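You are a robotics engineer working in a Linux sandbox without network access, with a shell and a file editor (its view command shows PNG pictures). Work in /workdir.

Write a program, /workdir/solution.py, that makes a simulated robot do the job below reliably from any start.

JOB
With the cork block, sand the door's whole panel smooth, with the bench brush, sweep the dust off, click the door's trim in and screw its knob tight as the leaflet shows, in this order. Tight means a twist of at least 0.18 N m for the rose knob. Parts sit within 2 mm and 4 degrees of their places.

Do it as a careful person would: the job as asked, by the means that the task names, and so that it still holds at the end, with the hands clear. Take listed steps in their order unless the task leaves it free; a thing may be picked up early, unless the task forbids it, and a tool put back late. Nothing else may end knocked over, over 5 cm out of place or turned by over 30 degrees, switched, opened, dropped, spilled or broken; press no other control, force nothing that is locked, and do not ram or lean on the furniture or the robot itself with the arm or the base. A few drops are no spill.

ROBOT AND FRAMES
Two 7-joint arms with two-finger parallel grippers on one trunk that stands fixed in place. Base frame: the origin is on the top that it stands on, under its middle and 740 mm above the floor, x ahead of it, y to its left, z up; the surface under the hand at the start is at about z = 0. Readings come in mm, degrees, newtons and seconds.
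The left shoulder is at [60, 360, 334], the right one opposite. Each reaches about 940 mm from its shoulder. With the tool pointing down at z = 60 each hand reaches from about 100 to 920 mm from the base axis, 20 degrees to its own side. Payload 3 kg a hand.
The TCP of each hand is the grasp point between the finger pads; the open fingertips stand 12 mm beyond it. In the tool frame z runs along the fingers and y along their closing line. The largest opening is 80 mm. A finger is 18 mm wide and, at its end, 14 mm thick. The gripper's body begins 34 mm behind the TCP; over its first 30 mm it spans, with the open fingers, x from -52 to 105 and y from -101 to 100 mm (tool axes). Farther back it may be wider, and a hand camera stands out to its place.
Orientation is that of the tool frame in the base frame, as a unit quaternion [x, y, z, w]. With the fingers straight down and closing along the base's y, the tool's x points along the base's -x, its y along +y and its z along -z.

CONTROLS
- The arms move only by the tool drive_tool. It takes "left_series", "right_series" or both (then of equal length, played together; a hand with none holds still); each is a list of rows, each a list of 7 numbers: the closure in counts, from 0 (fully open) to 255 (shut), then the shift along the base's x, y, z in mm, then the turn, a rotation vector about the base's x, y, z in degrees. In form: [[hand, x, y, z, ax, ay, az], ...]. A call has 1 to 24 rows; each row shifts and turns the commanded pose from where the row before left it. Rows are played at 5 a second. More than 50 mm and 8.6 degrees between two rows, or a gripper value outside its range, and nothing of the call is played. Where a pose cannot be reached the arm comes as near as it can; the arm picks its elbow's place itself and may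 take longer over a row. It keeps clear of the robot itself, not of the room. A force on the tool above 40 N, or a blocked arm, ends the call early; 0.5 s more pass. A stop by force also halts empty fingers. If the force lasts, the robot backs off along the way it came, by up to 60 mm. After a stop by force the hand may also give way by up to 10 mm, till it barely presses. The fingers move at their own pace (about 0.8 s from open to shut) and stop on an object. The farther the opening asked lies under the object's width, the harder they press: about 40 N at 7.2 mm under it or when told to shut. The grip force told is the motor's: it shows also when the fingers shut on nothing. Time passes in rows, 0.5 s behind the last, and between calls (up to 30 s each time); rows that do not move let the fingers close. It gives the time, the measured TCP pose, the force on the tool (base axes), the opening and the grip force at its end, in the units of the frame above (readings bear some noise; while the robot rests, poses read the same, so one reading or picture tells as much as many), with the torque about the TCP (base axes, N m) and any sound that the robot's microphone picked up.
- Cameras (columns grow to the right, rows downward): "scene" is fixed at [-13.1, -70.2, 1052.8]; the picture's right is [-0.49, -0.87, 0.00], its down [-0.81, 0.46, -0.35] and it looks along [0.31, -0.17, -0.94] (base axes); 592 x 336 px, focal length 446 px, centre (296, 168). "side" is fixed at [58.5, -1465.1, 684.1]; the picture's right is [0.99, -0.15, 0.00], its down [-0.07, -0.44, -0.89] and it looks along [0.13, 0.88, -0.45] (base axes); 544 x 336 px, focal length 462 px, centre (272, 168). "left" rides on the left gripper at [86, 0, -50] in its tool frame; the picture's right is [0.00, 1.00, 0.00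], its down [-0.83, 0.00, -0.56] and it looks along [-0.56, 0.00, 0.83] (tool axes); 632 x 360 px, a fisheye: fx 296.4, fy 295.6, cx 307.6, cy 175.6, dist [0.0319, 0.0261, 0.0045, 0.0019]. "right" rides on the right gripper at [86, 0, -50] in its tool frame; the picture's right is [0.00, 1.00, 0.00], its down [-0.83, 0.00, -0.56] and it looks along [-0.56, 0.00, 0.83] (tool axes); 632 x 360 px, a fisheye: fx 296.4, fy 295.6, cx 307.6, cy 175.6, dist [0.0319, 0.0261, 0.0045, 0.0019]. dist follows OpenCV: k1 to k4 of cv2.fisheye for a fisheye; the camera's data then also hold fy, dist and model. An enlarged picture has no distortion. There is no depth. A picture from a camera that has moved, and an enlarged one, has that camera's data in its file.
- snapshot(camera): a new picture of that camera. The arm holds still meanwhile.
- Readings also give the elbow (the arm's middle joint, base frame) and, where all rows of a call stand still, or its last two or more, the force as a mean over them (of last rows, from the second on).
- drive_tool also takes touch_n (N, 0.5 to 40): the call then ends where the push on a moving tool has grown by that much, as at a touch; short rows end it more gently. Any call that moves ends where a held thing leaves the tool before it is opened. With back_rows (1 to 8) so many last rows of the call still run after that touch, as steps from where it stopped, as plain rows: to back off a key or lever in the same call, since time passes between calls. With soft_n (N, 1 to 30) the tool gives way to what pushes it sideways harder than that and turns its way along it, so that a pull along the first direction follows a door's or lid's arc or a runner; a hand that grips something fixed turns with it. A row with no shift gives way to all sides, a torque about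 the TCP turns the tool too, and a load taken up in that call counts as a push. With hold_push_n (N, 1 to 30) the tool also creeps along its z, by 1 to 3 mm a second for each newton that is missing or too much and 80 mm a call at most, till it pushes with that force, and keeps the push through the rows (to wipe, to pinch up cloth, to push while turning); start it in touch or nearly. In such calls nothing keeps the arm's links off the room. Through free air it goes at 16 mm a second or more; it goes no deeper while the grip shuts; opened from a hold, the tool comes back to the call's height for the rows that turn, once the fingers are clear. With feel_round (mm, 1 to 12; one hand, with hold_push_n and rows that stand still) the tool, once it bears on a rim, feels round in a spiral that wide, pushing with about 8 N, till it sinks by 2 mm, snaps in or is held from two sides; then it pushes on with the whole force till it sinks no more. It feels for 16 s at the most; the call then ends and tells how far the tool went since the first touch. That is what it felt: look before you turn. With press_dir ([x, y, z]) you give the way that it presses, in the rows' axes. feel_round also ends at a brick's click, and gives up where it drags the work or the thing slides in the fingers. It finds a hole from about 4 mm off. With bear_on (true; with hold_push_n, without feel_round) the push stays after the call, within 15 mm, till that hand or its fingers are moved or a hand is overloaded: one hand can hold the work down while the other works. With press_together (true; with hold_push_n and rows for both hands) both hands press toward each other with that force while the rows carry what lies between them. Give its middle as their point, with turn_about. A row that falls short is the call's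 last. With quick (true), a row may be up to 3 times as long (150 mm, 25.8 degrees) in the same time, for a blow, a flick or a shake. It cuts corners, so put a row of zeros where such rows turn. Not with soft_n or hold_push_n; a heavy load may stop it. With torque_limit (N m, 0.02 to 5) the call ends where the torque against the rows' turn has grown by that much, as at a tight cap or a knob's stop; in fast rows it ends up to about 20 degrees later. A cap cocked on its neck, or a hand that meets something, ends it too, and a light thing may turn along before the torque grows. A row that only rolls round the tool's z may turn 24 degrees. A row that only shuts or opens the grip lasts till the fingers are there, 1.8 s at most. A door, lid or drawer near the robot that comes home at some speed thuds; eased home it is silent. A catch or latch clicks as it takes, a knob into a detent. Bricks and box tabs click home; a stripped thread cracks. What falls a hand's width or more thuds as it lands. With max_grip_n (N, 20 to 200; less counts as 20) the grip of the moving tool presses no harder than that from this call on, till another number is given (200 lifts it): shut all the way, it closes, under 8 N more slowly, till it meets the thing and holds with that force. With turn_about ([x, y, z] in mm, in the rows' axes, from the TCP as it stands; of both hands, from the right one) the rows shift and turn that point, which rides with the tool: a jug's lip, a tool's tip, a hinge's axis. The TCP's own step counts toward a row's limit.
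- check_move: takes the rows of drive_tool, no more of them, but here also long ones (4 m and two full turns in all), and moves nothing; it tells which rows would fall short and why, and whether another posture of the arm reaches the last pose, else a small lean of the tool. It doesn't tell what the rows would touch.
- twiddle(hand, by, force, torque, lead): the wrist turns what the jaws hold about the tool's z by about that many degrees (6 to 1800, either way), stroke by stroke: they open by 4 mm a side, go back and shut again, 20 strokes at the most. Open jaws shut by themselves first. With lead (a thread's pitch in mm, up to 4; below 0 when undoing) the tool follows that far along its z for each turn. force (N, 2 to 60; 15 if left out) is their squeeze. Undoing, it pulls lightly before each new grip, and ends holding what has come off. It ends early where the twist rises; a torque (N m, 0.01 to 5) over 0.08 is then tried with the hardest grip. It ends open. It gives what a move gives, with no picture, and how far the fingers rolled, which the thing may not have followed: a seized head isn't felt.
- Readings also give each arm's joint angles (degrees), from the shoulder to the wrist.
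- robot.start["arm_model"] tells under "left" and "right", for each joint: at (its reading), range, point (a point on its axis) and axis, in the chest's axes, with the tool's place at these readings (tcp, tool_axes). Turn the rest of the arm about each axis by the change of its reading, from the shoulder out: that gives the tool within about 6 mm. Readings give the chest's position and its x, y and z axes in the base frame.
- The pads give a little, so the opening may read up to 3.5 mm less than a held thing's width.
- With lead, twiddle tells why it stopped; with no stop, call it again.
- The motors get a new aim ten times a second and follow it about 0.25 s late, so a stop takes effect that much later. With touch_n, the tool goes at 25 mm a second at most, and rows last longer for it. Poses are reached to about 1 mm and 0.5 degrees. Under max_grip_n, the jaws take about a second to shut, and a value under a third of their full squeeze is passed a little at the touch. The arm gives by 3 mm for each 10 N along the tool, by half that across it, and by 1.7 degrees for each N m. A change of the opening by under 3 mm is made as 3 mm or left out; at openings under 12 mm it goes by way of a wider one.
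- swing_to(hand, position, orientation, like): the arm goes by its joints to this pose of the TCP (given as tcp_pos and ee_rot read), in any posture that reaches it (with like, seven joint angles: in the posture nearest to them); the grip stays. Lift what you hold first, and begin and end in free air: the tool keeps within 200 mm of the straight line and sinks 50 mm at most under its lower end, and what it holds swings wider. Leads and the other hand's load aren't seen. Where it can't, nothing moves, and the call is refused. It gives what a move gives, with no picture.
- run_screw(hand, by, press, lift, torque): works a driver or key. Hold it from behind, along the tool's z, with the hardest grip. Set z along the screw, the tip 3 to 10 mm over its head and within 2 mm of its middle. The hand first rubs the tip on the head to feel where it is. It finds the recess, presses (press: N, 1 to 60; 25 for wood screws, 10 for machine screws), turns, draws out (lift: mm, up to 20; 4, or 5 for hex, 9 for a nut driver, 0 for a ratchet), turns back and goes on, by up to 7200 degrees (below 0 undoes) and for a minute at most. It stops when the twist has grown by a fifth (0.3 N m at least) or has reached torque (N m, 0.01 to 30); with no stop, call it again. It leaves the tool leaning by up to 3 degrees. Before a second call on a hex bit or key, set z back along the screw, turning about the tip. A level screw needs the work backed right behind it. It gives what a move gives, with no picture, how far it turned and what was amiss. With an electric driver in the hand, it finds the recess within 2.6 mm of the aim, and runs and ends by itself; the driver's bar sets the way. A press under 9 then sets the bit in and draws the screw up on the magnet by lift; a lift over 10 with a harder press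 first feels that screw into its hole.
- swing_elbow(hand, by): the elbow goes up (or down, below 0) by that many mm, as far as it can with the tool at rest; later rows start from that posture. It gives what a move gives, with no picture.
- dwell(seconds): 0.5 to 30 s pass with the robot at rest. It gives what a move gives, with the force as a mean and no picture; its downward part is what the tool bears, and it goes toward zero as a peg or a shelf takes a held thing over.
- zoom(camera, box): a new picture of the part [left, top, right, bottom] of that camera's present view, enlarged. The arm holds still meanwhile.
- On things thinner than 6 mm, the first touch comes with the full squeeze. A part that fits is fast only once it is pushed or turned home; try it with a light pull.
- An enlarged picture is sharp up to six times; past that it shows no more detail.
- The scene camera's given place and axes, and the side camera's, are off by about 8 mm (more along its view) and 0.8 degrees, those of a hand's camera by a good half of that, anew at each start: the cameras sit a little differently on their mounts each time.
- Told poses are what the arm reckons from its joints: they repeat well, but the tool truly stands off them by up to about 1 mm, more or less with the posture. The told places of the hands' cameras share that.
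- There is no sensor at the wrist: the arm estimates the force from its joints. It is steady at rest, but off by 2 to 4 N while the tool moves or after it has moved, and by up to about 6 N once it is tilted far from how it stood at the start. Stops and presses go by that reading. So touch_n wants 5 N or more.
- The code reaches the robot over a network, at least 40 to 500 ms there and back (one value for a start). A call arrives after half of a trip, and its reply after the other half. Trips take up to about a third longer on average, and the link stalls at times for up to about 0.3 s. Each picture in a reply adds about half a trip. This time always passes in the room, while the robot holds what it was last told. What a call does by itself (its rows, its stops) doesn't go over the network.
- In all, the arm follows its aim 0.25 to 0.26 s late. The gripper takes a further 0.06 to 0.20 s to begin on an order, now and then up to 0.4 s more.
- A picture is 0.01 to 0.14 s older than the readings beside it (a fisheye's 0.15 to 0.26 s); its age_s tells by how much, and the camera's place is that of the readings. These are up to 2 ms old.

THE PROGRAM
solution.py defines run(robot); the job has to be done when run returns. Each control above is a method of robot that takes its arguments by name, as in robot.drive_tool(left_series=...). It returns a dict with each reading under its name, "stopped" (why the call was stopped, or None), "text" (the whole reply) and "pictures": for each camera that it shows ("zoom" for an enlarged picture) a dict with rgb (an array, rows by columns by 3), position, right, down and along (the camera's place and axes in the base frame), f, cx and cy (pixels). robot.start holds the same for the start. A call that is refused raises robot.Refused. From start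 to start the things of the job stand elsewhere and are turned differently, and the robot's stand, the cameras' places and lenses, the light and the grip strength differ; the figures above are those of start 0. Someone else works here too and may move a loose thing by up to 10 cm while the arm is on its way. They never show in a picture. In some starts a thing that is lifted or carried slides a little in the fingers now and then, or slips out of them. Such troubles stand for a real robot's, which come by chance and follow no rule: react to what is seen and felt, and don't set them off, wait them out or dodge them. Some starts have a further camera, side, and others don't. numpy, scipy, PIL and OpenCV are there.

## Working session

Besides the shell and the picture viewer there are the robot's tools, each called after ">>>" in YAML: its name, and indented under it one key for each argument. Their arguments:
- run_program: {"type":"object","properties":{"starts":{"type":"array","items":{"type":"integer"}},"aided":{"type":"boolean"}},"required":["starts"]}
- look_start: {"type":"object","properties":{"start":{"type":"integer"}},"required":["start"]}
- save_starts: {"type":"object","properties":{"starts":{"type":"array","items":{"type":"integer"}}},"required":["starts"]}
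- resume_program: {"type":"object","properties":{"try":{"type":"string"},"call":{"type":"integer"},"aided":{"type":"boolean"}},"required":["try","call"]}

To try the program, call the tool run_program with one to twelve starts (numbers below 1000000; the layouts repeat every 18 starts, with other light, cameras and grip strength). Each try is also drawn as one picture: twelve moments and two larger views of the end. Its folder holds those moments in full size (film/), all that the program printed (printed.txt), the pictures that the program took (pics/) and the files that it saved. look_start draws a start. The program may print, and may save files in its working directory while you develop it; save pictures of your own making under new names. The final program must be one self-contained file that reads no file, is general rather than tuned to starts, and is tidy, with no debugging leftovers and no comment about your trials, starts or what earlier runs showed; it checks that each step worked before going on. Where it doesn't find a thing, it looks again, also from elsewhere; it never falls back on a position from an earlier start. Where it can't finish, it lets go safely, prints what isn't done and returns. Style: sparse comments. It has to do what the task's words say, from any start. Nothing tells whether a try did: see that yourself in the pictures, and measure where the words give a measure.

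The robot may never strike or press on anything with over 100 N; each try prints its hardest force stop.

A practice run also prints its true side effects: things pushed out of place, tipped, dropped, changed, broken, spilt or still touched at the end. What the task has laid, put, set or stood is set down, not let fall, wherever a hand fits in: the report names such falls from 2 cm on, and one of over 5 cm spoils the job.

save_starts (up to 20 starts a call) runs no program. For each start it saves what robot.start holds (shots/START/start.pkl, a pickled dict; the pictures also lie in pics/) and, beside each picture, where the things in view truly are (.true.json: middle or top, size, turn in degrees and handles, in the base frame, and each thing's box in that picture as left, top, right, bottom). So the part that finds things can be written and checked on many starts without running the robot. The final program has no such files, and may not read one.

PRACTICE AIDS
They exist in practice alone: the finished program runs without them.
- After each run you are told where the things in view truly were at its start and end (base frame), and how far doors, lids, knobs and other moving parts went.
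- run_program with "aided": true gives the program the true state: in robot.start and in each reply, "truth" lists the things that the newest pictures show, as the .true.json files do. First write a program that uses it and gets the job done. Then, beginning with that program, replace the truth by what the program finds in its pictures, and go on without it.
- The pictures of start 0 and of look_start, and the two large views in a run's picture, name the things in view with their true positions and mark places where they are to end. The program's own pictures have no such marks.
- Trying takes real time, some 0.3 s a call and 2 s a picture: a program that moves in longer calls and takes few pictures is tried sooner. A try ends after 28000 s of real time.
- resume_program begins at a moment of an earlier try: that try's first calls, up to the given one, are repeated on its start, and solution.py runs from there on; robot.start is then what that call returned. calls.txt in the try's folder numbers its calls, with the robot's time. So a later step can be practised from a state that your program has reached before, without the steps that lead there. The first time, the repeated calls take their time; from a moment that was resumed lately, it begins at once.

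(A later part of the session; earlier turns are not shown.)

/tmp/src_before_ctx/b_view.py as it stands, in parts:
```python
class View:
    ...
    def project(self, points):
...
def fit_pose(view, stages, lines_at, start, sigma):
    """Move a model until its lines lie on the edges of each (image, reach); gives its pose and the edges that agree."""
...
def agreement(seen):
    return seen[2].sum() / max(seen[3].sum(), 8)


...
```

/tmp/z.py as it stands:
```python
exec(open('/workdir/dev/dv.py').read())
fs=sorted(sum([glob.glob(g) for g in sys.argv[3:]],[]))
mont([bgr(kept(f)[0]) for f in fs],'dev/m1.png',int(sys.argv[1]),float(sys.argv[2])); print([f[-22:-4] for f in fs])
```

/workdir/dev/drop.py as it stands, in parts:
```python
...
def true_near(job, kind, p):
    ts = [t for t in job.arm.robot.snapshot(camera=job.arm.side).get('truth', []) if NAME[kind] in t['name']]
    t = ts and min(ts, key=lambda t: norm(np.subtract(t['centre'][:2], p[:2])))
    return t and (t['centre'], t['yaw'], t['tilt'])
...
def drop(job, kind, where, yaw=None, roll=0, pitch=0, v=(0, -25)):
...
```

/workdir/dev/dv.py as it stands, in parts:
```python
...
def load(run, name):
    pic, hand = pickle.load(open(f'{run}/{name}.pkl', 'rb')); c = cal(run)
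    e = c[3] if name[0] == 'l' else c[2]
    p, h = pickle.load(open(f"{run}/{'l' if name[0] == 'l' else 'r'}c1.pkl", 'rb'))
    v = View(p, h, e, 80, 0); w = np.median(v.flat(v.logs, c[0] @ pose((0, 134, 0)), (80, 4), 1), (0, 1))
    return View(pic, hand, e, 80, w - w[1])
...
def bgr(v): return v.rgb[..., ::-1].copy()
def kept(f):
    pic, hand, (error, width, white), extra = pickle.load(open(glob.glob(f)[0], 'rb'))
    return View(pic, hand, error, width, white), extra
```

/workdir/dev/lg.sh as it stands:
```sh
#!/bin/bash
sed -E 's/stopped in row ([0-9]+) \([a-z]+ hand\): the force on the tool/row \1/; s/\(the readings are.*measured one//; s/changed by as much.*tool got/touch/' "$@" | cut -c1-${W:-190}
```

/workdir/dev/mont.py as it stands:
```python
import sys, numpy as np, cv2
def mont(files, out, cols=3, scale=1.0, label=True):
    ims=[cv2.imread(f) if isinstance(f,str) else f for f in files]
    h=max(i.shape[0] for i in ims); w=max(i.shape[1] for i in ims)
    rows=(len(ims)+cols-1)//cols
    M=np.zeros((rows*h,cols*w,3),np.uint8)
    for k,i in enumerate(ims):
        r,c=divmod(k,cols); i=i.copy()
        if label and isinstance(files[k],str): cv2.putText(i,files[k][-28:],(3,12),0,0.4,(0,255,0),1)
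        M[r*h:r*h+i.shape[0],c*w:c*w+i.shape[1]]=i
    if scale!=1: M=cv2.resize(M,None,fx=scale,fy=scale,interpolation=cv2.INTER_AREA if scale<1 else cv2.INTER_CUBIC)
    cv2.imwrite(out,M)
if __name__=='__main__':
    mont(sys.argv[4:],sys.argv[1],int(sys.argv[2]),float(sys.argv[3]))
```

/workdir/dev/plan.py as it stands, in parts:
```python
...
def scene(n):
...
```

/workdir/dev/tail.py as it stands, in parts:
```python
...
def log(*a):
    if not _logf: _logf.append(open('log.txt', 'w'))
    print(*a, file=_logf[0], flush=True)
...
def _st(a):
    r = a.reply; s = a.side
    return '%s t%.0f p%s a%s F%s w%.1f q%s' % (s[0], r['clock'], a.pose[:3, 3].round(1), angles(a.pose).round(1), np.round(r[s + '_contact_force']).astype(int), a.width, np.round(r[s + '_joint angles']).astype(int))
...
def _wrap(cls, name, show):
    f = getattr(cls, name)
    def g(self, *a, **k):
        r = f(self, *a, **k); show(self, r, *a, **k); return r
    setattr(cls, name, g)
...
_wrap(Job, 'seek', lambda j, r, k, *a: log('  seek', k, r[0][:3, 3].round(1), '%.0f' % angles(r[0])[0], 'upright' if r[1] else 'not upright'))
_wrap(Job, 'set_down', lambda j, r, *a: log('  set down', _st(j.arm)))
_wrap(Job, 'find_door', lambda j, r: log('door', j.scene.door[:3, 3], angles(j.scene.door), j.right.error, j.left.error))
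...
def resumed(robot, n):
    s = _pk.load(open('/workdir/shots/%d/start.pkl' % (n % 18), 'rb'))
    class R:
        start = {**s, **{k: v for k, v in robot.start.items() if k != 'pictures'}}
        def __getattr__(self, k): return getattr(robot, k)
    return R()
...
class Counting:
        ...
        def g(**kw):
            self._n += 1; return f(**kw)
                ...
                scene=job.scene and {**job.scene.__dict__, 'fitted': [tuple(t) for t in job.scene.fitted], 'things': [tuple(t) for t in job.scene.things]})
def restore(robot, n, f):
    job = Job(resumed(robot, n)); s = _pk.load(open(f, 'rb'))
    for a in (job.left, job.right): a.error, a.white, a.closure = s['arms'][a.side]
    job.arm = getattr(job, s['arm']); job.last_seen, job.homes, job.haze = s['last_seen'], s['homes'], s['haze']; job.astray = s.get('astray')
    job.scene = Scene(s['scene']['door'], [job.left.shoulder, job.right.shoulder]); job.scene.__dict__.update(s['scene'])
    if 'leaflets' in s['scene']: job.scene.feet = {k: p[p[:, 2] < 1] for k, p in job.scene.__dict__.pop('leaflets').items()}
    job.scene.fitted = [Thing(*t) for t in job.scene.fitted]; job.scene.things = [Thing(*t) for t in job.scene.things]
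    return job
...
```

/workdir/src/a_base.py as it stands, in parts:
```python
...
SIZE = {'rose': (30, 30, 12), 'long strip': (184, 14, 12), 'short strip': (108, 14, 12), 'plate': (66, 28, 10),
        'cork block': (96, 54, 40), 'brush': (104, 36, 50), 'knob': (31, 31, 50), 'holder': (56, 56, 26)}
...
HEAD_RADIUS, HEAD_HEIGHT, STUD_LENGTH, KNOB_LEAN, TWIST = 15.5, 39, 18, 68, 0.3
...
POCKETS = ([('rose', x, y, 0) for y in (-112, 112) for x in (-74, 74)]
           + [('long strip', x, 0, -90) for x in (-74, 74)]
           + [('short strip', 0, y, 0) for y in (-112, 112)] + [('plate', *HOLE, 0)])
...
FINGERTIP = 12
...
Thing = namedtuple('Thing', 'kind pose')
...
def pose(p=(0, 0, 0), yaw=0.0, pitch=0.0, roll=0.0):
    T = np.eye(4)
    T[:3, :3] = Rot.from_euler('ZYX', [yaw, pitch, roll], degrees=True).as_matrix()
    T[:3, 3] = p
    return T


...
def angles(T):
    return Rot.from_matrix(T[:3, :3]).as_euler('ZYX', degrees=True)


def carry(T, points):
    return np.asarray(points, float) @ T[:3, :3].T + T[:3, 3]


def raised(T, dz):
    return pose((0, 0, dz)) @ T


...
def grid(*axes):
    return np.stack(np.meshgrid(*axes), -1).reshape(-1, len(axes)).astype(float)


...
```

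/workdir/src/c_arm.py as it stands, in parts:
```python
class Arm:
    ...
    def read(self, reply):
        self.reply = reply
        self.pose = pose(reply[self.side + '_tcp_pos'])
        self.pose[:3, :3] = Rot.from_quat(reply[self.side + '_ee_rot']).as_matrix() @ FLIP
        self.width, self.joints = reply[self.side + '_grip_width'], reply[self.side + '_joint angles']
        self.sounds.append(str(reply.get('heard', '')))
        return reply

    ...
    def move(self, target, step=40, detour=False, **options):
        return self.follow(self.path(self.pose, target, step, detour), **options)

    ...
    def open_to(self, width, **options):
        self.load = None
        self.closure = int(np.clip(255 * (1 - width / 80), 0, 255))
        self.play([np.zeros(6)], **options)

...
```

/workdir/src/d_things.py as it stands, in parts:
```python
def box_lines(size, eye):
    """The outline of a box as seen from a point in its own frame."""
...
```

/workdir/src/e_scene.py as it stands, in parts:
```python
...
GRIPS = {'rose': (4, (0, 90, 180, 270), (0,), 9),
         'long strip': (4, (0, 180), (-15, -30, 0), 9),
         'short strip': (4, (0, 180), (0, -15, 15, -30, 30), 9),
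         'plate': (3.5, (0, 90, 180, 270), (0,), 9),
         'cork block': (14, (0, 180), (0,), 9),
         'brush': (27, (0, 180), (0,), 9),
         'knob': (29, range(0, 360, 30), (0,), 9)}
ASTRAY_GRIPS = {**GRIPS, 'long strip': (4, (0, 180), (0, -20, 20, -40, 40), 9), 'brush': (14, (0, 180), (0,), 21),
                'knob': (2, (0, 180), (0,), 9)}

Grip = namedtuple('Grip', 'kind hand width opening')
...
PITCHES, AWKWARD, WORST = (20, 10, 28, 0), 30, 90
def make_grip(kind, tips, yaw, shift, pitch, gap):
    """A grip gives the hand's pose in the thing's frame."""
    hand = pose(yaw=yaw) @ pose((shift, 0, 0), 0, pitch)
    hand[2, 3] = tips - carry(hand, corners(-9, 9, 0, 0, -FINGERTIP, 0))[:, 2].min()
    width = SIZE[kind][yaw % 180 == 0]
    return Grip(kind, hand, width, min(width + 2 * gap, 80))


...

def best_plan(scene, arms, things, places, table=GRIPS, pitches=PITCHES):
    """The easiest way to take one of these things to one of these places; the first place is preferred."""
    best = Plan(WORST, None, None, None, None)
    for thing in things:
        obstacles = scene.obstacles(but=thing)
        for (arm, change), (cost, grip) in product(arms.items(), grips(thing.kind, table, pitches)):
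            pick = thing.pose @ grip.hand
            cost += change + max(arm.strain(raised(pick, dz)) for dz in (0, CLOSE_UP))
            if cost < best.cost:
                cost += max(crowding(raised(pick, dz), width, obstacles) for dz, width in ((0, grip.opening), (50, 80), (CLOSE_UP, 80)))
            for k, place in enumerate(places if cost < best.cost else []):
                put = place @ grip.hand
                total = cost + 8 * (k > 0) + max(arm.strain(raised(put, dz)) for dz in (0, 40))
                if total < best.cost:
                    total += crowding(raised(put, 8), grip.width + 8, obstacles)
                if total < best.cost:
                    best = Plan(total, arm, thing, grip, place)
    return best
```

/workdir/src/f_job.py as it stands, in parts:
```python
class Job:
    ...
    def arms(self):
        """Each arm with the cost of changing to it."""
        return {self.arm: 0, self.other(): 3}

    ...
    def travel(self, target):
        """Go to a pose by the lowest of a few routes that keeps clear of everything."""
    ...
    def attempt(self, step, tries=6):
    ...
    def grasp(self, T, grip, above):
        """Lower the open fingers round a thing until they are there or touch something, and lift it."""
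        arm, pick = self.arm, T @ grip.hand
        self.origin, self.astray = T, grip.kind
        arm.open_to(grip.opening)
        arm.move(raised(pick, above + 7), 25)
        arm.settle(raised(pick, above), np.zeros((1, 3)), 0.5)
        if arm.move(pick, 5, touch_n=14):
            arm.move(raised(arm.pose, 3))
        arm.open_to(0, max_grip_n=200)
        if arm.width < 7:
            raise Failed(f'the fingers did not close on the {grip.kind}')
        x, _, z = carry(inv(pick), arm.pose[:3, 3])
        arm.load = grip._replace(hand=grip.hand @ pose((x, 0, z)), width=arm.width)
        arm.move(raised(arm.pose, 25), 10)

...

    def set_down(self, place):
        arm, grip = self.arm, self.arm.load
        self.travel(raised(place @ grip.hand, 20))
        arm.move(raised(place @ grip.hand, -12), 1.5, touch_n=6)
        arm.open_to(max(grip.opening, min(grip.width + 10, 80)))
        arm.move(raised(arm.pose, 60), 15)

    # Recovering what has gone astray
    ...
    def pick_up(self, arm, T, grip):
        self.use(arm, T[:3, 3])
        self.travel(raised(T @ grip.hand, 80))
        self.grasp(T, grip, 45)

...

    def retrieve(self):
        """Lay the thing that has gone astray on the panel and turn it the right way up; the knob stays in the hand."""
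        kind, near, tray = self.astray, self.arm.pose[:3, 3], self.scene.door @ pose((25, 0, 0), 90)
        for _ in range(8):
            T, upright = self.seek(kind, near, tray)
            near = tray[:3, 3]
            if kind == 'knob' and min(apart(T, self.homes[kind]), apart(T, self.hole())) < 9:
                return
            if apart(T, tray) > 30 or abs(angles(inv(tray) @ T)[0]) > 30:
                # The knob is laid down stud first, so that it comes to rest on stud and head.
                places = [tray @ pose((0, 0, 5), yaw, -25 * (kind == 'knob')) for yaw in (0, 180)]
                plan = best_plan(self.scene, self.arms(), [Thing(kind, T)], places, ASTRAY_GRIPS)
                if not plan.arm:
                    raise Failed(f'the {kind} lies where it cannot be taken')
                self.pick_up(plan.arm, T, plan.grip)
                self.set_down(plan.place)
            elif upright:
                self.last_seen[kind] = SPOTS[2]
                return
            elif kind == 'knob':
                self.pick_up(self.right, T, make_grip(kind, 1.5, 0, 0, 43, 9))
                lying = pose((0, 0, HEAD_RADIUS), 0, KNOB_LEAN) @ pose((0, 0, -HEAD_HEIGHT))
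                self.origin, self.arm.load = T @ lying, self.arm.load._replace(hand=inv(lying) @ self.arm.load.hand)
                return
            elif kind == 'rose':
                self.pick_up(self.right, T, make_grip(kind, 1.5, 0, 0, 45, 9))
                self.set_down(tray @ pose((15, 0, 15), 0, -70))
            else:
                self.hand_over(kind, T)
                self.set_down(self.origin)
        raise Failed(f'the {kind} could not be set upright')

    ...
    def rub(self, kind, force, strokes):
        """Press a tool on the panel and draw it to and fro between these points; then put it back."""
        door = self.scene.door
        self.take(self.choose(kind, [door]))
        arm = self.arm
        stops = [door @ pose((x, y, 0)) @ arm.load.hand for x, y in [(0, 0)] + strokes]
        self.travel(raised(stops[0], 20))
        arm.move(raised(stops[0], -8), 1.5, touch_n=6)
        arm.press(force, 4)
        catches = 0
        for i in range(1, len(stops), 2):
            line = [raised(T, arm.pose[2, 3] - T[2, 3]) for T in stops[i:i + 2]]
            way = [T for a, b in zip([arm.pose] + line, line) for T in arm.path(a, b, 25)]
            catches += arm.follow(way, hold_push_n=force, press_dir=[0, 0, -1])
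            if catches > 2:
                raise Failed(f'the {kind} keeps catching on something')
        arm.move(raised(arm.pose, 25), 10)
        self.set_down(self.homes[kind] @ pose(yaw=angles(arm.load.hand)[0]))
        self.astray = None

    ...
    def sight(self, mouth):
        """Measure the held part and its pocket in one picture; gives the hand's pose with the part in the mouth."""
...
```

```bash
cd /workdir; sed -n '30,36p;140,146p;174,178p' runs/033_start21/calls.txt | cut -c1-120; grep -n "drop knob" runs/034_start21/log.txt; W=180 dev/lg.sh runs/034_start21/log.txt | grep -v "swing\|score" | sed -n '/drop knob/,$p' | head -50
```

```text
30 47.8 s zoom
31 49.9 s drive_tool
32 50.0 s zoom
33 51.9 s drive_tool
34 57.4 s drive_tool
35 59.6 s drive_tool
36 62.0 s swing_to
140 258.5 s drive_tool
141 260.1 s drive_tool
142 261.8 s drive_tool
143 263.5 s drive_tool
144 265.2 s drive_tool
145 266.9 s drive_tool
146 270.1 s drive_tool
174 319.5 s drive_tool
175 320.5 s drive_tool
176 321.5 s drive_tool
177 326.9 s drive_tool
178 330.5 s drive_tool
38:#### drop knob (420, -560, 60) 0 0
#### drop knob (420, -560, 60) 0 0
   heard thud t343
plan knob right cost 2 at [ 513. -567.    8.] 0 grip [ 0.  0. 43.] [-60.  20.] 49 to [ 420. -560.] 0
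  took, close-up shift [ 1.5 -0.5  0. ] r t364 p[ 514.4 -567.5   75.9] a[-60.1  19.9  -0.2] F[ 1  0 -1] w29.7 q[-18  25 -10 124  19  50  18]
== call 71 t369 retrieve knob
  seek knob [ 276.8 -562.5   -0. ] -5 not upright
     truth ([277.0, -571.0, 12.0], -164.0, 68)
  picked up [ 0.  0. 17.] [ 0. 28.] dz 8.0 r t393 p[ 279.  -563.    49.7] a[-5.3 27.6 -1.5] F[ 2 -1 -1] w32.1 q[-16  11 -20 157 -19  37 -14]
  set down r t405 p[ 359.9 -292.   118.1] a[90.   3.1 -0.2] F[ 2  0 -1] w49.1 q[ 18 -12  -7 172 -13  21 -66]
  seek knob [ 355.6 -294.5   30. ] -142 not upright
     truth ([367.0, -287.0, 44.0], -61.0, 81)
  picked up [ 0.  0. 17.] [180.  28.] dz -0.1 r t429 p[ 355.3 -295.    71.8] a[38.  27.9 -0.2] F[2 0 0] w29.7 q[  5   7  11 155 -17  45  -7]
  set down r t438 p[ 360.  -276.5  114.4] a[90.2 53.2  0.4] F[ 2 -1 -2] w49.7 q[ 19   8  17 151 -46  68 -17]
  seek knob [ 359.7 -276.7   30. ] -90 not upright
     truth ([360.0, -265.0, 42.0], -21.0, 67)
  picked up [ 0.  0. 15.] [180.  10.] dz 0.3 r t464 p[ 359.5 -277.4   69.8] a[90.1 10.  -0.1] F[0 0 0] w29.7 q[  7   2   6 167 -38  16 -40]
  set down r t471 p[ 360.1 -276.6  117.7] a[89.6 35.2 -0.2] F[ 0 -2  0] w40.7 q[ 15  -3  13 160 -41  50 -27]
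  seek knob [ 359.7 -288.7   30. ] -90 not upright
     truth ([360.0, -275.0, 46.0], -1.0, 90)
   STOP row 11 passed its limit at 40 N  r t494 p[ 361.5 -288.4   56.4] a[89.1 20.4 -1.5] F[ 2 -1  2] w40.7 q[  5   6   9 162 -56  26 -21]
  picked up [ 0.  0. 16.] [180.  20.] dz 11.9 r t497 p[ 360.7 -288.7   83.3] a[89.1 20.4 -1.1] F[ 2  0 -1] w29.5 q[  6   0  11 165 -46  28 -30]
  set down r t506 p[ 360.  -272.8  120.1] a[90.2 45.1  0.1] F[ 1  0 -2] w41.4 q[ 15   2  19 155 -44  60 -22]
  seek knob [ 360.7 -277.7   30. ] -90 not upright
     truth ([361.0, -265.0, 42.0], -20.0, 67)
  picked up [ 0.  0. 16.] [180.  20.] dz -0.8 r t540 p[ 360.  -276.8   70.3] a[89.9 19.9 -0.2] F[ 1  0 -1] w29.7 q[  4   3  14 163 -47  28 -28]
  set down r t548 p[ 359.4 -276.7  118.1] a[90.2 45.1  0.1] F[ 1 -2  0] w40.7 q[ 10   3  23 155 -45  60 -21]
  seek knob [ 359.7 -288.7   30. ] -90 not upright
     truth ([359.0, -276.0, 46.0], 1.0, 90)
   STOP row 10 passed its limit at 40 N  r t570 p[ 361.1 -289.3   55.7] a[89.4 20.2 -1.3] F[0 0 4] w40.7 q[ -4   7  17 162 -57  26 -21]
  picked up [ 0.  0. 16.] [180.  20.] dz 11.6 r t574 p[ 360.5 -289.    82.7] a[89.7 20.2 -0.9] F[2 0 0] w29.5 q[ -3   0  19 165 -45  28 -31]
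  set down r t583 p[ 359.3 -271.8  118.9] a[89.9 44.8  0.2] F[ 1 -1 -1] w41.4 q[  6   3  27 155 -44  61 -21]
  seek knob [ 359.7 -276.7   30. ] -90 not upright
     truth ([360.0, -265.0, 42.0], -21.0, 67)
  picked up [ 0.  0. 15.] [180.  10.] dz 0.4 r t613 p[ 359.9 -276.9   70.8] a[89.8 10.   0.1] F[2 0 0] w29.7 q[ -6   2  18 167 -38  17 -40]
  set down r t620 p[ 359.7 -276.8  118.7] a[90.2 34.7  0.1] F[ 1 -2  0] w40.7 q[  0  -4  28 160 -40  48 -29]
  seek knob [ 359.7 -282.7   30. ] -90 not upright
     truth ([360.0, -270.0, 42.0], -20.0, 67)
  picked up [ 0.  0. 16.] [180.  20.] dz 9.8 r t650 p[ 359.5 -283.2   80.7] a[89.9 19.9 -0.4] F[ 1  2 -2] w29.7 q[-10   0  27 165 -44  28 -31]
  set down r t658 p[ 359.8 -272.1  127.8] a[89.6 45.  -0. ] F[ 0 -1  0] w40.7 q[  0   1  34 155 -43  61 -22]
TROUBLE Failed('the knob could not be set upright') r t658 p[ 359.8 -272.1  127.8] a[89.6 45.  -0. ] F[ 0 -1  0] w40.7 q[  0   1  34 155 -43  61 -22]
== call 238 t660 retrieve knob
  seek knob [ 360.  -280.2   30. ] -90 not upright
     truth ([360.0, -268.0, 42.0], -20.0, 67)
  picked up [ 0.  0. 16.] [180.  20.] dz 8.8 r t688 p[ 359.9 -280.6   79.6] a[90.1 20.2  0.3] F[ 0  1 -1] w29.7 q[-13   1  31 164 -44  29 -32]
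  set down r t696 p[ 360.  -273.   127.2] a[90.1 45.   0.1] F[ 0  0 -1] w40.7 q[ -4   1  37 155 -43  61 -22]
  seek knob [ 360.7 -281.7   30. ] -90 not upright
     truth ([361.0, -269.0, 42.0], -21.0, 67)
  picked up [ 0.  0. 16.] [180.  20.] dz 8.6 r t726 p[ 361.2 -282.1   80.1] a[89.8 20.3 -0.3] F[2 2 0] w29.7 q[-20   1  37 164 -45  29 -30]
  set down r t734 p[ 359.5 -272.3  126.9] a[90.3 44.9  0.1] F[ 0 -1  0] w40.7 q[-10   1  44 155 -43  61 -22]
  seek knob [ 359.7 -288.7   30. ] -90 not upright
```

```bash
cd /workdir; python3 - <<'EOF'
def sub(f, a, b):
    s = open(f).read(); assert a in s, (f, a); open(f, 'w').write(s.replace(a, b))
f='src/e_scene.py'
sub(f,'table=GRIPS, pitches=PITCHES):','table=GRIPS, pitches=PITCHES, preference=8):')
sub(f,'cost + 8 * (k > 0)','cost + preference * (k > 0)')
f='src/f_job.py'
sub(f,'if arm.move(pick, 5, touch_n=14):','if arm.move(pick, 3, touch_n=12):')
sub(f,'''    def set_down(self, place):
        arm, grip = self.arm, self.arm.load
        self.travel(raised(place @ grip.hand, 20))
        arm.move(raised(place @ grip.hand, -12), 1.5, touch_n=6)
        arm.open_to(max(grip.opening, min(grip.width + 10, 80)))
        arm.move(raised(arm.pose, 60), 15)
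''','''    def lower(self, place):
        """Bring the held thing down on a place until it touches; tells how far over the place that was."""
        target = place @ self.arm.load.hand
        self.travel(raised(target, 22))
        self.arm.move(raised(target, -12), 1.5, touch_n=6)
        return self.arm.pose[2, 3] - target[2, 3]

    def release(self):
        arm = self.arm
        arm.open_to(max(arm.load.opening, arm.width + 10))
        arm.move(raised(arm.pose, 60), 15)

    def set_down(self, place):
        self.lower(place)
        self.release()
''')
sub(f,'''                # The knob is laid down stud first, so that it comes to rest on stud and head.
                places = [tray @ pose((0, 0, 5), yaw, -25 * (kind == 'knob')) for yaw in (0, 180)]
                plan = best_plan(self.scene, self.arms(), [Thing(kind, T)], places, ASTRAY_GRIPS)
''','''                plan = best_plan(self.scene, self.arms(), [Thing(kind, T)], [tray, tray @ pose(yaw=180)], ASTRAY_GRIPS,
                                 preference=0 if upright or kind == 'rose' else 40)
''')
sub(f,'''                self.pick_up(self.right, T, make_grip(kind, 1.5, 0, 0, 43, 9))
                lying = pose((0, 0, HEAD_RADIUS), 0, KNOB_LEAN) @ pose((0, 0, -HEAD_HEIGHT))
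                self.origin, self.arm.load = T @ lying, self.arm.load._replace(hand=inv(lying) @ self.arm.load.hand)
                return
''','''                if self.scoop_knob(T):
                    return
''')
sub(f,'''    def retrieve(self):''','''    def scoop_knob(self, T):
        """Take the knob if it leans on its stud; if it lies level on its head, leave it leaning."""
        arm = self.right
        self.pick_up(arm, T, make_grip('knob', 1.5, 0, 0, 43, 9))
        if self.lower(T @ pose(pitch=KNOB_LEAN - 90)) < 7.5:
            self.release()
            return False
        leaning = pose((0, 0, HEAD_RADIUS + 2), 0, KNOB_LEAN) @ pose((0, 0, -HEAD_HEIGHT))
        self.origin, arm.load = T @ leaning, arm.load._replace(hand=inv(leaning) @ arm.load.hand)
        arm.move(raised(arm.pose, 50), 15)
        return True

    def retrieve(self):''')
sub(f,'''        self.travel(raised(stops[0], 20))
        arm.move(raised(stops[0], -8), 1.5, touch_n=6)
''','''        self.lower(door)
''')
f='dev/tail.py'
sub(f,"_wrap(Job, 'set_down', lambda j, r, *a: log('  set down', _st(j.arm)))","_wrap(Job, 'lower', lambda j, r, *a: log('  lowered %.1f' % r, _st(j.arm)))")
sub(f,"def restore(robot, n, f):\n    job = Job(resumed(robot, n)); s = _pk.load(open(f, 'rb'))","def restore(robot, n, f, call=None):\n    job = Job(resumed(robot, n)); s = _pk.load(open(f, 'rb')); job.robot._n = call or int(f[-7:-4])")
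EOF
cat > dev/exp7.py <<'EOF'

def run(robot):
    job = restore(robot, 21, '/workdir/runs/033_start21/state_143.pkl', 176)
    log(job.attempt(partial(job.fit, POCKETS[0]), 1))
    log(job.attempt(partial(job.fit, POCKETS[-1]), 1))
    drop(job, 'knob', (420, -560, 60), v=(-15, 15))
    log(job.attempt(job.set_knob, 2))
    log(true_near(job, 'knob', (335, -447)))
EOF
dev/build.sh dev/tail.py dev/drop.py dev/exp7.py
```

```text
(no output)
```

>>> resume_program:
  try: "033_start21"
  call: 176
  aided: true

```text
start 21: the program ran to its end; ended at 509 s after 101 calls; force stops 0; side effects: door knob broken; picture: runs/035_start21/film.png
truly, at the start (base frame, mm): cork block middle [208.0, -550.0, 20.0], turned -24.0 degrees; rough door paint middle [335.0, -284.0, 31.0], turned -90.0 degrees; bench brush middle [245.0, -667.0, 25.0], turned 16.0 degrees; door dust middle [335.0, -284.0, 31.0], turned -90.0 degrees; leaf backplate middle [365.0, -677.0, 6.0], turned -83.0 degrees; corner rose middle [391.0, 91.0, 10.0], turned -95.0 degrees; corner rose middle [383.0, 40.0, 10.0], turned -104.0 degrees; corner rose middle [527.0, -6.0, 10.0], turned -82.0 degrees; corner rose middle [439.0, 38.0, 10.0], turned -60.0 degrees; long beading strip middle [325.0, -73.0, 8.0], turned 2.0 degrees; long beading strip middle [377.0, -12.0, 8.0], turned -3.0 degrees; short beading strip middle [210.0, -5.0, 8.0], turned -112.0 degrees; short beading strip middle [294.0, 79.0, 8.0], turned -56.0 degrees; rose knob middle [514.0, -568.0, 33.0], turned -92.0 degrees; door leaflet middle [575.0, -255.0, 133.0], turned -87.0 degrees; knob holder middle [514.0, -568.0, 13.0], turned -92.0 degrees
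truly, at the end (base frame, mm): cork block middle [208.0, -550.0, 20.0], turned -24.0 degrees; rough door paint middle [335.0, -284.0, 31.0], turned -90.0 degrees; bench brush middle [244.0, -668.0, 25.0], turned 14.0 degrees; door dust middle [335.0, -284.0, 31.0], turned -90.0 degrees; leaf backplate middle [365.0, -677.0, 6.0], turned -82.0 degrees; corner rose middle [391.0, 91.0, 10.0], turned -95.0 degrees; corner rose middle [383.0, 40.0, 10.0], turned -104.0 degrees; corner rose middle [527.0, -6.0, 10.0], turned -82.0 degrees; corner rose middle [432.0, -81.0, 10.0], turned 136.0 degrees; long beading strip middle [324.0, -71.0, 8.0], turned 4.0 degrees; long beading strip middle [377.0, -12.0, 8.0], turned -3.0 degrees; short beading strip middle [210.0, -5.0, 8.0], turned -112.0 degrees; short beading strip middle [335.0, -396.0, 33.0], turned 90.0 degrees; rose knob middle [-1207.0, 5099.0, -60739.0], turned 99.0 degrees; foam roller middle [385.0, 570.0, 50.0], turned 0.0 degrees; rose sleeve middle [285.0, 670.0, 48.0], turned 0.0 degrees
Trouble: the fingers did not close on the rose
Trouble: the fingers did not close on the rose
Trouble: the knob was not found again
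Trouble: no knob was seen that can be taken
```

```bash
cd /workdir; W=200 dev/lg.sh runs/035_start21/log.txt | grep -v swing; python3 /tmp/z.py 4 0.55 'runs/035_start21/00[1-4]_look.pkl'
```

```text
== call 176 t322 retrieve rose
     score 0.84 [431. -87.]
     score 0.74 [435. -90.]
     score 0.92 [433. -81.]
     score 0.75 [438. -81.]
  seek rose [432.5 -80.9  -0. ] 48 not upright
     truth ([432.0, -81.0, 10.0], 136.0, 180)
TROUBLE Failed('the fingers did not close on the rose') r t362 p[432.5 -80.5  35.8] a[137.8  20.5   0.1] F[1 2 0] w0.0 q[ 28  24   9 138 -61  27 -44]
False
== call 197 t365 retrieve rose
     score 0.90 [432. -81.]
     score 0.74 [438. -82.]
     score 0.92 [433. -80.]
     score 0.75 [438. -81.]
  seek rose [432.7 -80.5  -0. ] 48 not upright
     truth ([432.0, -81.0, 10.0], 136.0, 180)
TROUBLE Failed('the fingers did not close on the rose') r t396 p[433.  -80.6  35.7] a[138.   19.9   0.1] F[1 0 1] w0.0 q[ 27  24  10 138 -61  27 -45]
False
#### drop knob (420, -560, 60) 0 0
plan knob right cost 2 at [ 513. -567.    8.] 0 grip [ 0.  0. 43.] [-60.  20.] 49 to [ 420. -560.] 0
  took, close-up shift [ 1.3 -0.5  0. ] r t429 p[ 514.1 -567.1   76.3] a[-59.8  19.9  -0.4] F[1 1 0] w29.7 q[-18  25  -9 124  18  50  18]
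   heard crash t435
== call 234 t435 retrieve knob
     score 0.25 [ 376. -390.]
     score 0.22 [ 375. -389.]
     score 0.35 [382.  37.]
     score 0.29 [ 571. -230.]
TROUBLE Failed('the knob was not found again') r t454 p[ 442.  -283.7  390. ] a[ 0. 34.  0.] F[1 0 0] w79.6 q[  2  -8   6 117   5 105   8]
== call 248 t457 set_knob
TROUBLE Failed('no knob was seen that can be taken') r t506 p[ 507.  -543.7  390.5] a[-0.1 34.  -0. ] F[0 2 1] w79.6 q[-39   9  23  98 -12 107 -15]
False
([-1207.0, 5099.0, -60739.0], 99.0, 84)
['5_start21/001_look', '5_start21/002_look', '5_start21/003_look', '5_start21/004_look']
```

View /workdir/dev/m1.png

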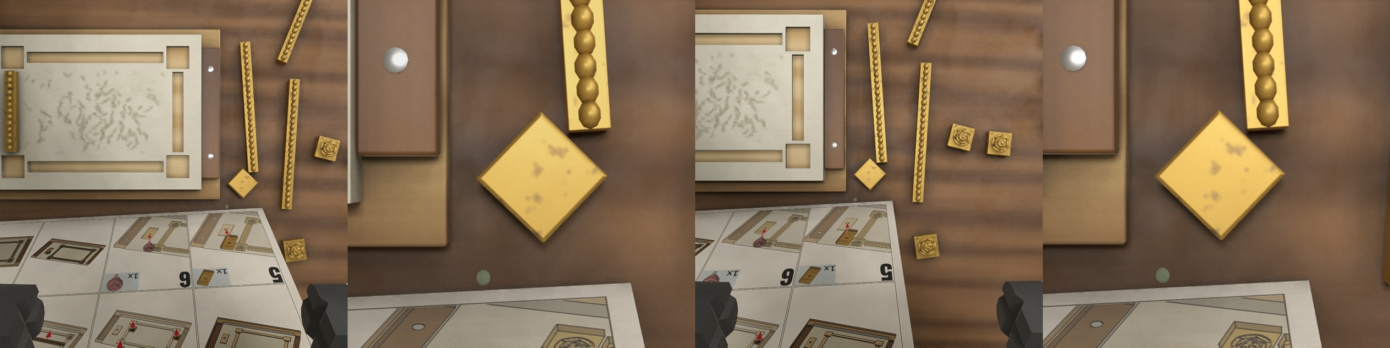

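```bash
cd /workdir; python3 - <<'EOF'
def sub(f, a, b):
    s = open(f).read(); assert a in s, (f, a); open(f, 'w').write(s.replace(a, b))
f='src/e_scene.py'
sub(f,'''ASTRAY_GRIPS = {**GRIPS, 'long strip': (4, (0, 180), (0, -20, 20, -40, 40), 9), 'brush': (14, (0, 180), (0,), 21),
                'knob': (2, (0, 180), (0,), 9)}
''','''ASTRAY_GRIPS = {'rose': (4, (0, 90, 180, 270), (0, -8, 8), 8),
                'long strip': (4, (0, 180), (0, -20, 20, -40, 40, -60, 60), 9),
                'short strip': (4, (0, 180), (0, -20, 20, -40, 40), 9),
                'plate': (3.5, (0, 90, 180, 270), (0, -8, 8), 8),
                'cork block': (14, (0, 180), (0, -20, 20), 12),
                'brush': (14, (0, 180), (0, -20, 20), 21),
                'knob': (2, (0, 180), (0,), 9)}
''')
f='src/f_job.py'
sub(f,'''        if arm.move(pick, 3, touch_n=12):
            arm.move(raised(arm.pose, 3))
''','''        if arm.move(pick, 3, touch_n=12):
            # A finger has landed on something: note that for the next try, and slip past it with less room.
            tips = grid([0], np.array([-1, 1]) * (arm.width / 2 + 7), [-FINGERTIP])
            self.scene.clutter = np.r_[self.scene.clutter, carry(arm.pose, tips)]
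            arm.move(raised(arm.pose, 4))
            arm.open_to(min(grip.width + 3, grip.opening))
            if arm.move(pick, 2, touch_n=8):
                arm.move(raised(arm.pose, 2))
''')
EOF
cat > dev/exp7.py <<'EOF'

def run(robot):
    job = restore(robot, 21, '/workdir/runs/033_start21/state_143.pkl', 176)
    log(job.attempt(partial(job.fit, POCKETS[0]), 2))
    log(job.attempt(partial(job.fit, POCKETS[-1]), 1))
    drop(job, 'knob', (340, -330, 38), v=(0, 3))
    log(job.attempt(job.set_knob, 2))
    log(true_near(job, 'knob', (335, -447)))
EOF
dev/build.sh dev/tail.py dev/drop.py dev/exp7.py
```

```text
(no output)
```

>>> resume_program:
  try: "033_start21"
  call: 176
  aided: true

```text
start 21: the program ran to its end; ended at 1356 s after 530 calls; force stops 0; side effects: none; picture: runs/036_start21/film.png
truly, at the start (base frame, mm): cork block middle [208.0, -550.0, 20.0], turned -24.0 degrees; rough door paint middle [335.0, -284.0, 31.0], turned -90.0 degrees; bench brush middle [245.0, -667.0, 25.0], turned 16.0 degrees; door dust middle [335.0, -284.0, 31.0], turned -90.0 degrees; leaf backplate middle [365.0, -677.0, 6.0], turned -83.0 degrees; corner rose middle [391.0, 91.0, 10.0], turned -95.0 degrees; corner rose middle [383.0, 40.0, 10.0], turned -104.0 degrees; corner rose middle [527.0, -6.0, 10.0], turned -82.0 degrees; corner rose middle [439.0, 38.0, 10.0], turned -60.0 degrees; long beading strip middle [325.0, -73.0, 8.0], turned 2.0 degrees; long beading strip middle [377.0, -12.0, 8.0], turned -3.0 degrees; short beading strip middle [210.0, -5.0, 8.0], turned -112.0 degrees; short beading strip middle [294.0, 79.0, 8.0], turned -56.0 degrees; rose knob middle [514.0, -568.0, 33.0], turned -92.0 degrees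; door leaflet middle [575.0, -255.0, 133.0], turned -87.0 degrees; knob holder middle [514.0, -568.0, 13.0], turned -92.0 degrees
truly, at the end (base frame, mm): cork block middle [208.0, -550.0, 20.0], turned -24.0 degrees; rough door paint middle [335.0, -284.0, 31.0], turned -90.0 degrees; bench brush middle [245.0, -667.0, 25.0], turned 16.0 degrees; door dust middle [335.0, -284.0, 31.0], turned -90.0 degrees; leaf backplate middle [331.0, -447.0, 33.0], turned -90.0 degrees; corner rose middle [391.0, 91.0, 10.0], turned -95.0 degrees; corner rose middle [383.0, 40.0, 10.0], turned -104.0 degrees; corner rose middle [527.0, -6.0, 10.0], turned -82.0 degrees; corner rose middle [261.0, -396.0, 35.0], turned 0.0 degrees; long beading strip middle [324.0, -71.0, 8.0], turned 4.0 degrees; long beading strip middle [377.0, -12.0, 8.0], turned -3.0 degrees; short beading strip middle [210.0, -5.0, 8.0], turned -112.0 degrees; short beading strip middle [335.0, -396.0, 33.0], turned 90.0 degrees; rose knob middle [366.0, -294.0, 52.0], turned 39.0 degrees; door leaflet middle [575.0, -255.0, 133.0], turned -87.0 degrees; foam roller middle [385.0, 570.0, 50.0], turned 0.0 degrees
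Trouble: the rose slipped out of the fingers
Trouble: the plate did not go home
Trouble: the fingers did not close on the knob
Trouble: the knob could not be set upright
```

```bash
cd /workdir; W=190 dev/lg.sh runs/036_start21/log.txt | grep -v "swing\|score\|press 1[05] \|settle" | head -75
```

```text
== call 176 t322 retrieve rose
  seek rose [432.5 -80.9  -0. ] 48 not upright
     truth ([432.0, -81.0, 10.0], 136.0, 180)
  picked up [ 0.  8. 17.] [90. 10.] dz 0.4 r t363 p[426.8 -75.4  42.4] a[137.8   9.8  -0.1] F[ 0 -1  0] w29.3 q[ 30  22   6 141 -39  18 -65]
   STOP stopped in row 24 (right hand): the held thing left the tool; the commanded pose is now the measured one r t368 p[ 335.2 -272.1   77.7] a[ 8.3 10.   0.2] F[2 1 2] w0.0 q[ 19  -2  -1 
TROUBLE Failed('the rose slipped out of the fingers') r t368 p[ 335.2 -272.1   77.7] a[ 8.3 10.   0.2] F[2 1 2] w0.0 q[ 19  -2  -1 169   4  23   5]
== call 198 t371 retrieve rose
  seek rose [ 344.7 -246.4   29.9] 95 not upright
     truth ([344.0, -247.0, 40.0], 14.0, 180)
  picked up [ 0.  0. 19.] [-90.  28.] dz 0.0 r t394 p[ 344.7 -246.3   73.7] a[ 4.8 28.4 -0.1] F[1 0 0] w29.3 q[ 17   8   2 154   9  46   7]
  lowered 0.3 r t399 p[ 359.2 -283.9   49.1] a[-0.1 27.9 -0.3] F[1 1 1] w29.3 q[ 14  13  -1 153   9  42   4]
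  seek rose [ 360.7 -284.7   30. ] 90 not upright
     truth []
  picked up [ 0.  0. 16.] [ 0. 45.] dz 0.3 r t432 p[ 361.1 -284.4   71.7] a[90.3 44.9  0.5] F[ 1  0 -2] w29.5 q[ 21  11   9 154 -50  55 -15]
  lowered -3.8 r t440 p[ 359.9 -284.6   46.8] a[ 89.9 -25.    0. ] F[-1  1  2] w29.5 q[   6    9    7  162   82   24 -157]
  seek rose [ 360.7 -253.7   29.9] 90 not upright
     truth ([360.0, -255.0, 42.0], -3.0, 142)
  picked up [ 0.  0. 18.] [-90.  20.] dz 0.0 r t472 p[ 360.8 -253.7   73.9] a[ 0.1 20.   0. ] F[0 0 0] w29.7 q[ 22   6  -4 157  11  37   8]
  lowered 0.2 r t477 p[ 360.3 -283.9   48.5] a[-0.3 19.9  0.1] F[2 0 2] w29.7 q[ 19  10  -5 158  11  32   4]
  seek rose [ 359.7 -284.7   30. ] 90 not upright
     truth ([360.0, -286.0, 42.0], 0.0, 142)
  picked up [ 0.  0. 16.] [ 0. 45.] dz 0.1 r t507 p[ 359.8 -284.9   71.9] a[89.8 44.6  0.4] F[ 1  0 -1] w29.5 q[ 27  11   3 154 -49  54 -16]
  lowered -5.2 r t515 p[ 359.9 -284.4   45. ] a[ 89.9 -24.6   0.1] F[0 1 2] w29.3 q[  11    9    2  162   83   24 -158]
  seek rose [ 359.7 -282.7   30. ] 90 not upright
     truth ([360.0, -282.0, 42.0], 0.0, 142)
  picked up [ 0.  0. 16.] [ 0. 45.] dz -0.2 r t548 p[ 359.9 -282.4   70.9] a[89.7 45.2 -0.2] F[ 1 -1  0] w29.5 q[ 30  12   0 154 -49  54 -16]
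  lowered -2.6 r t556 p[ 360.3 -283.4   48.2] a[ 89.8 -24.7   0.1] F[2 1 2] w29.5 q[  14    8   -1  162   82   24 -156]
  seek rose [ 360.7 -274.7   29.9] 97 not upright
     truth ([360.0, -274.0, 45.0], 0.0, 90)
  picked up [ 0.  0. 16.] [ 0. 45.] dz 0.1 r t589 p[ 361.  -274.1   71.8] a[96.9 45.2 -0.1] F[ 1  0 -3] w30.1 q[ 31  11   1 155 -54  53 -16]
  lowered -5.4 r t597 p[ 359.5 -284.6   45.4] a[ 90.1 -25.1  -0.2] F[1 0 1] w30.1 q[  13    9    0  162   84   25 -158]
  seek rose [ 357.7 -286.7   30. ] 90 upright
     truth ([358.0, -288.0, 40.0], 0.0, 0)
== call 325 t614 (('rose', -74, -112, 0),)
plan rose right cost 13 at [ 357. -288.   30.] -0 grip [ 0.  0. 19.] [ 0. 28.] 48 to [ 261. -396.] -0
  took, close-up shift [ 1.7  0.6 -0. ] r t638 p[ 358.8 -286.9   73.6] a[ 0.4 28.1 -0.4] F[ 2 -1  0] w29.0 q[ 20   8  -8 153   8  46   4]
    sight part [-0.46  0.19  0.43] [-0.39 -0.02 -0.  ] mouth [ 0.74 -0.04 -0.07] [ 0.13  0.   -0.  ]
    sink True 2.9 r t652 p[ 261.8 -395.9   45. ] a[ 0.6 27.8 -0.1] F[1 0 2] w29.0 q[  9   4 -17 171  -5  33  -3]
   heard snap t662
    press 20  r t662 p[ 260.5 -395.7   60. ] a[ 0.6 27.9 -0.1] F[-1  0 19] w0.0 q[  9   0 -17 171  -7  37  -2] snap
   SHORT [ 260. -396.   95.] [ 1. 28. -0.] r t664 p[ 258.8 -395.4   89.8] a[ 0.6 27.9 -0.1] F[1 1 0] w0.0 q[  8  -9 -17 172 -10  44   0]
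True
== call 356 t664 (('plate', 0, -163, 0),)
plan plate right cost 2 at [ 366. -676.   -0.] 7 grip [ 0.  0. 18.] [ 0. 20.] 46 to [ 335. -447.] -0
  took, close-up shift [ 0.2 -0.2  0. ] r t687 p[ 365.5 -675.9   42.6] a[ 7.2 19.7  0.3] F[ 1  0 -1] w27.1 q[-10  26 -30 138  -2  33 -44]
    sight part [3.89 0.24 0.76] [ 0.26  0.44 -0.02] mouth [ 0.58 -0.08 -0.02] [-0.01 -0.    0.  ]
    sink True 1.9 r t704 p[ 332.2 -446.8   45.3] a[-0.3 19.7  0.1] F[ 1 -1  2] w27.1 q[ 13   9 -27 162  -1  28 -13]
    press 12  r t712 p[ 331.8 -446.9   52.7] a[-0.2 19.6 -0. ] F[-1  3 12] w0.0 q[ 13   7 -28 163  -3  30 -12] 
TROUBLE Failed('the plate did not go home') r t713 p[ 330.7 -446.7   85.5] a[-0.3 19.7  0.1] F[ 1  0 -1] w0.0 q[ 13  -1 -30 164 -10  37  -7]
False
#### drop knob (340, -330, 38) 0 0
plan knob right cost 3 at [ 514. -568.    8.] 0 grip [ 0.  0. 43.] [-60.  20.] 49 to [ 340. -330.] 0
  took, close-up shift [ 0.4 -0.   0. ] r t740 p[ 514.  -567.9   76.3] a[-59.7  20.3   0.2] F[ 0  0 -2] w29.7 q[  0  28 -27 123  30  53  11]
== call 404 t749 retrieve knob
  seek knob [ 338.5 -332.4   30. ] -95 not upright
     truth ([339.0, -329.0, 55.0], -91.0, 0)
  picked up [ 0.  0. 17.] [180.  28.] dz -0.4 r t776 p[ 338.7 -333.    71.2] a[85.1 27.6  0. ] F[ 1 -2 -3] w16.1 q[ 31   1 -19 166 -53  33 -23]
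  lowered 0.4 r t786 p[ 359.9 -283.7   46.7] a[-90.2  28.   -0. ] F[1 0 2] w15.8 q[ 30   9 -19 162  85  30  20]
  seek knob [ 359.7 -290.7   30. ] -93 not upright
     truth ([360.0, -287.0, 55.0], 93.0, 0)
  picked up [ 0.  0. 16.] [180.  20.] dz 0.3 r t816 p[ 360.3 -290.7   70.7] a[86.9 19.9  0.3] F[ 0 -1  0] w16.1 q[ 35   3 -20 164 -43  27 -31]
  lowered 0.1 r t827 p[ 360.1 -283.6   46.7] a[-90.3  20.   -0.2] F[-1  0  1] w16.1 q[ 37   9 -19 162  83  22  27]
  seek knob [ 355.7 -286.7   30. ] 175 not upright
     truth ([360.0, -287.0, 55.0], -83.0, 0)
  picked up [ 0.  0. 15.] [180.  10.] dz 1.5 l t876 p[ 356.  -286.3   70.5] a[-5.1 10.  -0.1] F[ 0  0 -3] w16.1 q[59 51  6 80  4 55 55]
  lowered 0.0 l t883 p[ 359.8 -284.5   46.8] a[-90.3  10.   -0.1] F[0 0 0] w16.1 q[ 56  57  15  73 -19  62 -15]
  seek knob [ 360.8 -290.7   30. ] -90 not upright
     truth ([360.0, -288.0, 55.0], -169.0, 0)
  picked up [ 0.  0. 16.] [180.  20.] dz 0.3 r t927 p[ 360.4 -289.9   71.2] a[90.1 19.8 -0.1] F[ 1 -2 -2] w16.1 q[  6   3   9 164 -48  27 -30]
  lowered 0.0 r t938 p[ 361.  -284.    46.6] a[-90.  20.   0.] F[-1  0  2] w16.1 q[  4   9  12 162  80  18  28]
  seek knob [ 355.7 -286.7   30. ] 180 not upright
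     truth ([361.0, -286.0, 55.0], 12.0, 0)
  picked up [ 0.  0. 17.] [180.  28.] dz 0.0 r t968 p[ 355.1 -287.2   70.8] a[-0.3 28.  -0.4] F[ 2  1 -1] w16.3 q[ 11   8   1 154   7  46   6]
  lowered 0.1 r t975 p[ 359.9 -283.1   46.9] a[-90.4  28.1  -0.2] F[0 1 0] w16.3 q[  8   9   3 162  83  27  21]
  seek knob [ 359.8 -291.7   30. ] -95 not upright
```

```bash
cd /workdir; ls runs/036_start21/*sight.pkl runs/02[67]*/*sight.pkl | tr '\n' ' ' | cut -c1-1500; cat > /tmp/s.py <<'EOF'
exec(open('/workdir/dev/dv.py').read())
ims=[]
fs=[f for f in sorted(glob.glob('runs/0[23]*/*sight.pkl')) if kept(f)[1][1][0]=='plate']
for f in fs:
    v,ex=kept(f); g=Grip(*ex[1]); part=v.hand@inv(g.hand); size=SIZE['plate']
    outline = -np.clip(v.warm, 0.3, 1.25)
    stages = [(outline, 7), (outline, 4), (v.blue, 2), (v.blue, 1.2), (v.blue, 0.8)]
    T, seen = fit_pose(v, stages, partial(box_lines, size), part, (2, 0.5, 3, 0.7, 1, 0.3))
    d=inv(part)@T; print(f[5:-10],d[:3,3],angles(d),'%.2f'%agreement(seen),angles(g.hand)[:2].round())
    b=bgr(v)
    for p,ok,fr in zip(seen[0],seen[2],seen[3]):
        if fr: cv2.circle(b,tuple(p.round().astype(int)),2,(0,255,0) if ok else (0,0,255),-1)
    for p in v.project(carry(part,box_lines(size,carry(inv(part),v.eye))[0])): cv2.circle(b,tuple(p.round().astype(int)),1,(255,0,0),-1)
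    ims.append(b)
mont(ims[-2:],'dev/m1.png',2,1.0)
EOF
python3 /tmp/s.py
```

```text
runs/026_start22/020_sight.pkl runs/026_start22/021_sight.pkl runs/026_start22/022_sight.pkl runs/026_start22/025_sight.pkl runs/026_start22/030_sight.pkl runs/026_start22/035_sight.pkl runs/026_start22/038_sight.pkl runs/026_start22/041_sight.pkl runs/026_start22/046_sight.pkl runs/026_start22/049_sight.pkl runs/026_start22/054_sight.pkl runs/026_start22/057_sight.pkl runs/026_start27/020_sight.pkl runs/026_start27/023_sight.pkl runs/026_start27/026_sight.pkl runs/026_start27/029_sight.pkl runs/026_start27/032_sight.pkl runs/026_start27/035_sight.pkl runs/027_start21/020_sight.pkl runs/027_start21/023_sight.pkl runs/027_start21/026_sight.pkl runs/027_start21/031_sight.pkl runs/027_start21/034_sight.pkl runs/027_start21/037_sight.pkl runs/027_start21/042_sight.pkl runs/027_start21/047_sight.pkl runs/027_start21/052_sight.pkl runs/027_start35/020_sight.pkl runs/027_start35/023_sight.pkl runs/027_start35/026_sight.pkl runs/027_start35/029_sight.pkl runs/027_start35/032_sight.pkl runs/027_start35/035_sight.pkl runs/027_start35/038_sight.pkl runs/027_start35/041_sight.pkl runs/027_start35/044_sight.pkl runs/027_start35/047_sight.pkl runs/036_start21/019_sight.pkl runs/036_start21/022_sight.pkl 
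020_start0/059 [ 0.86  0.05 -3.46] [-0.08 -1.07 -0.01] 0.74 [ 0. 20.]
022_start1/013 [ 0.08 -0.38  0.26] [ 0.08 -0.36 -0.04] 0.75 [-90.  20.]
022_start1/014 [-0.05  0.05 -2.21] [-0.05  0.11 -0.1 ] 0.72 [-90.  20.]
026_start22/057 [0.21 0.1  0.18] [ 0.22  0.04 -0.08] 0.51 [-90.  10.]
027_start21/052 [0.45 0.23 0.85] [0.1  0.04 0.02] 0.83 [ 0. 20.]
036_start21/022 [3.89 0.24 0.76] [ 0.26  0.41 -0.01] 0.79 [ 0. 20.]
```

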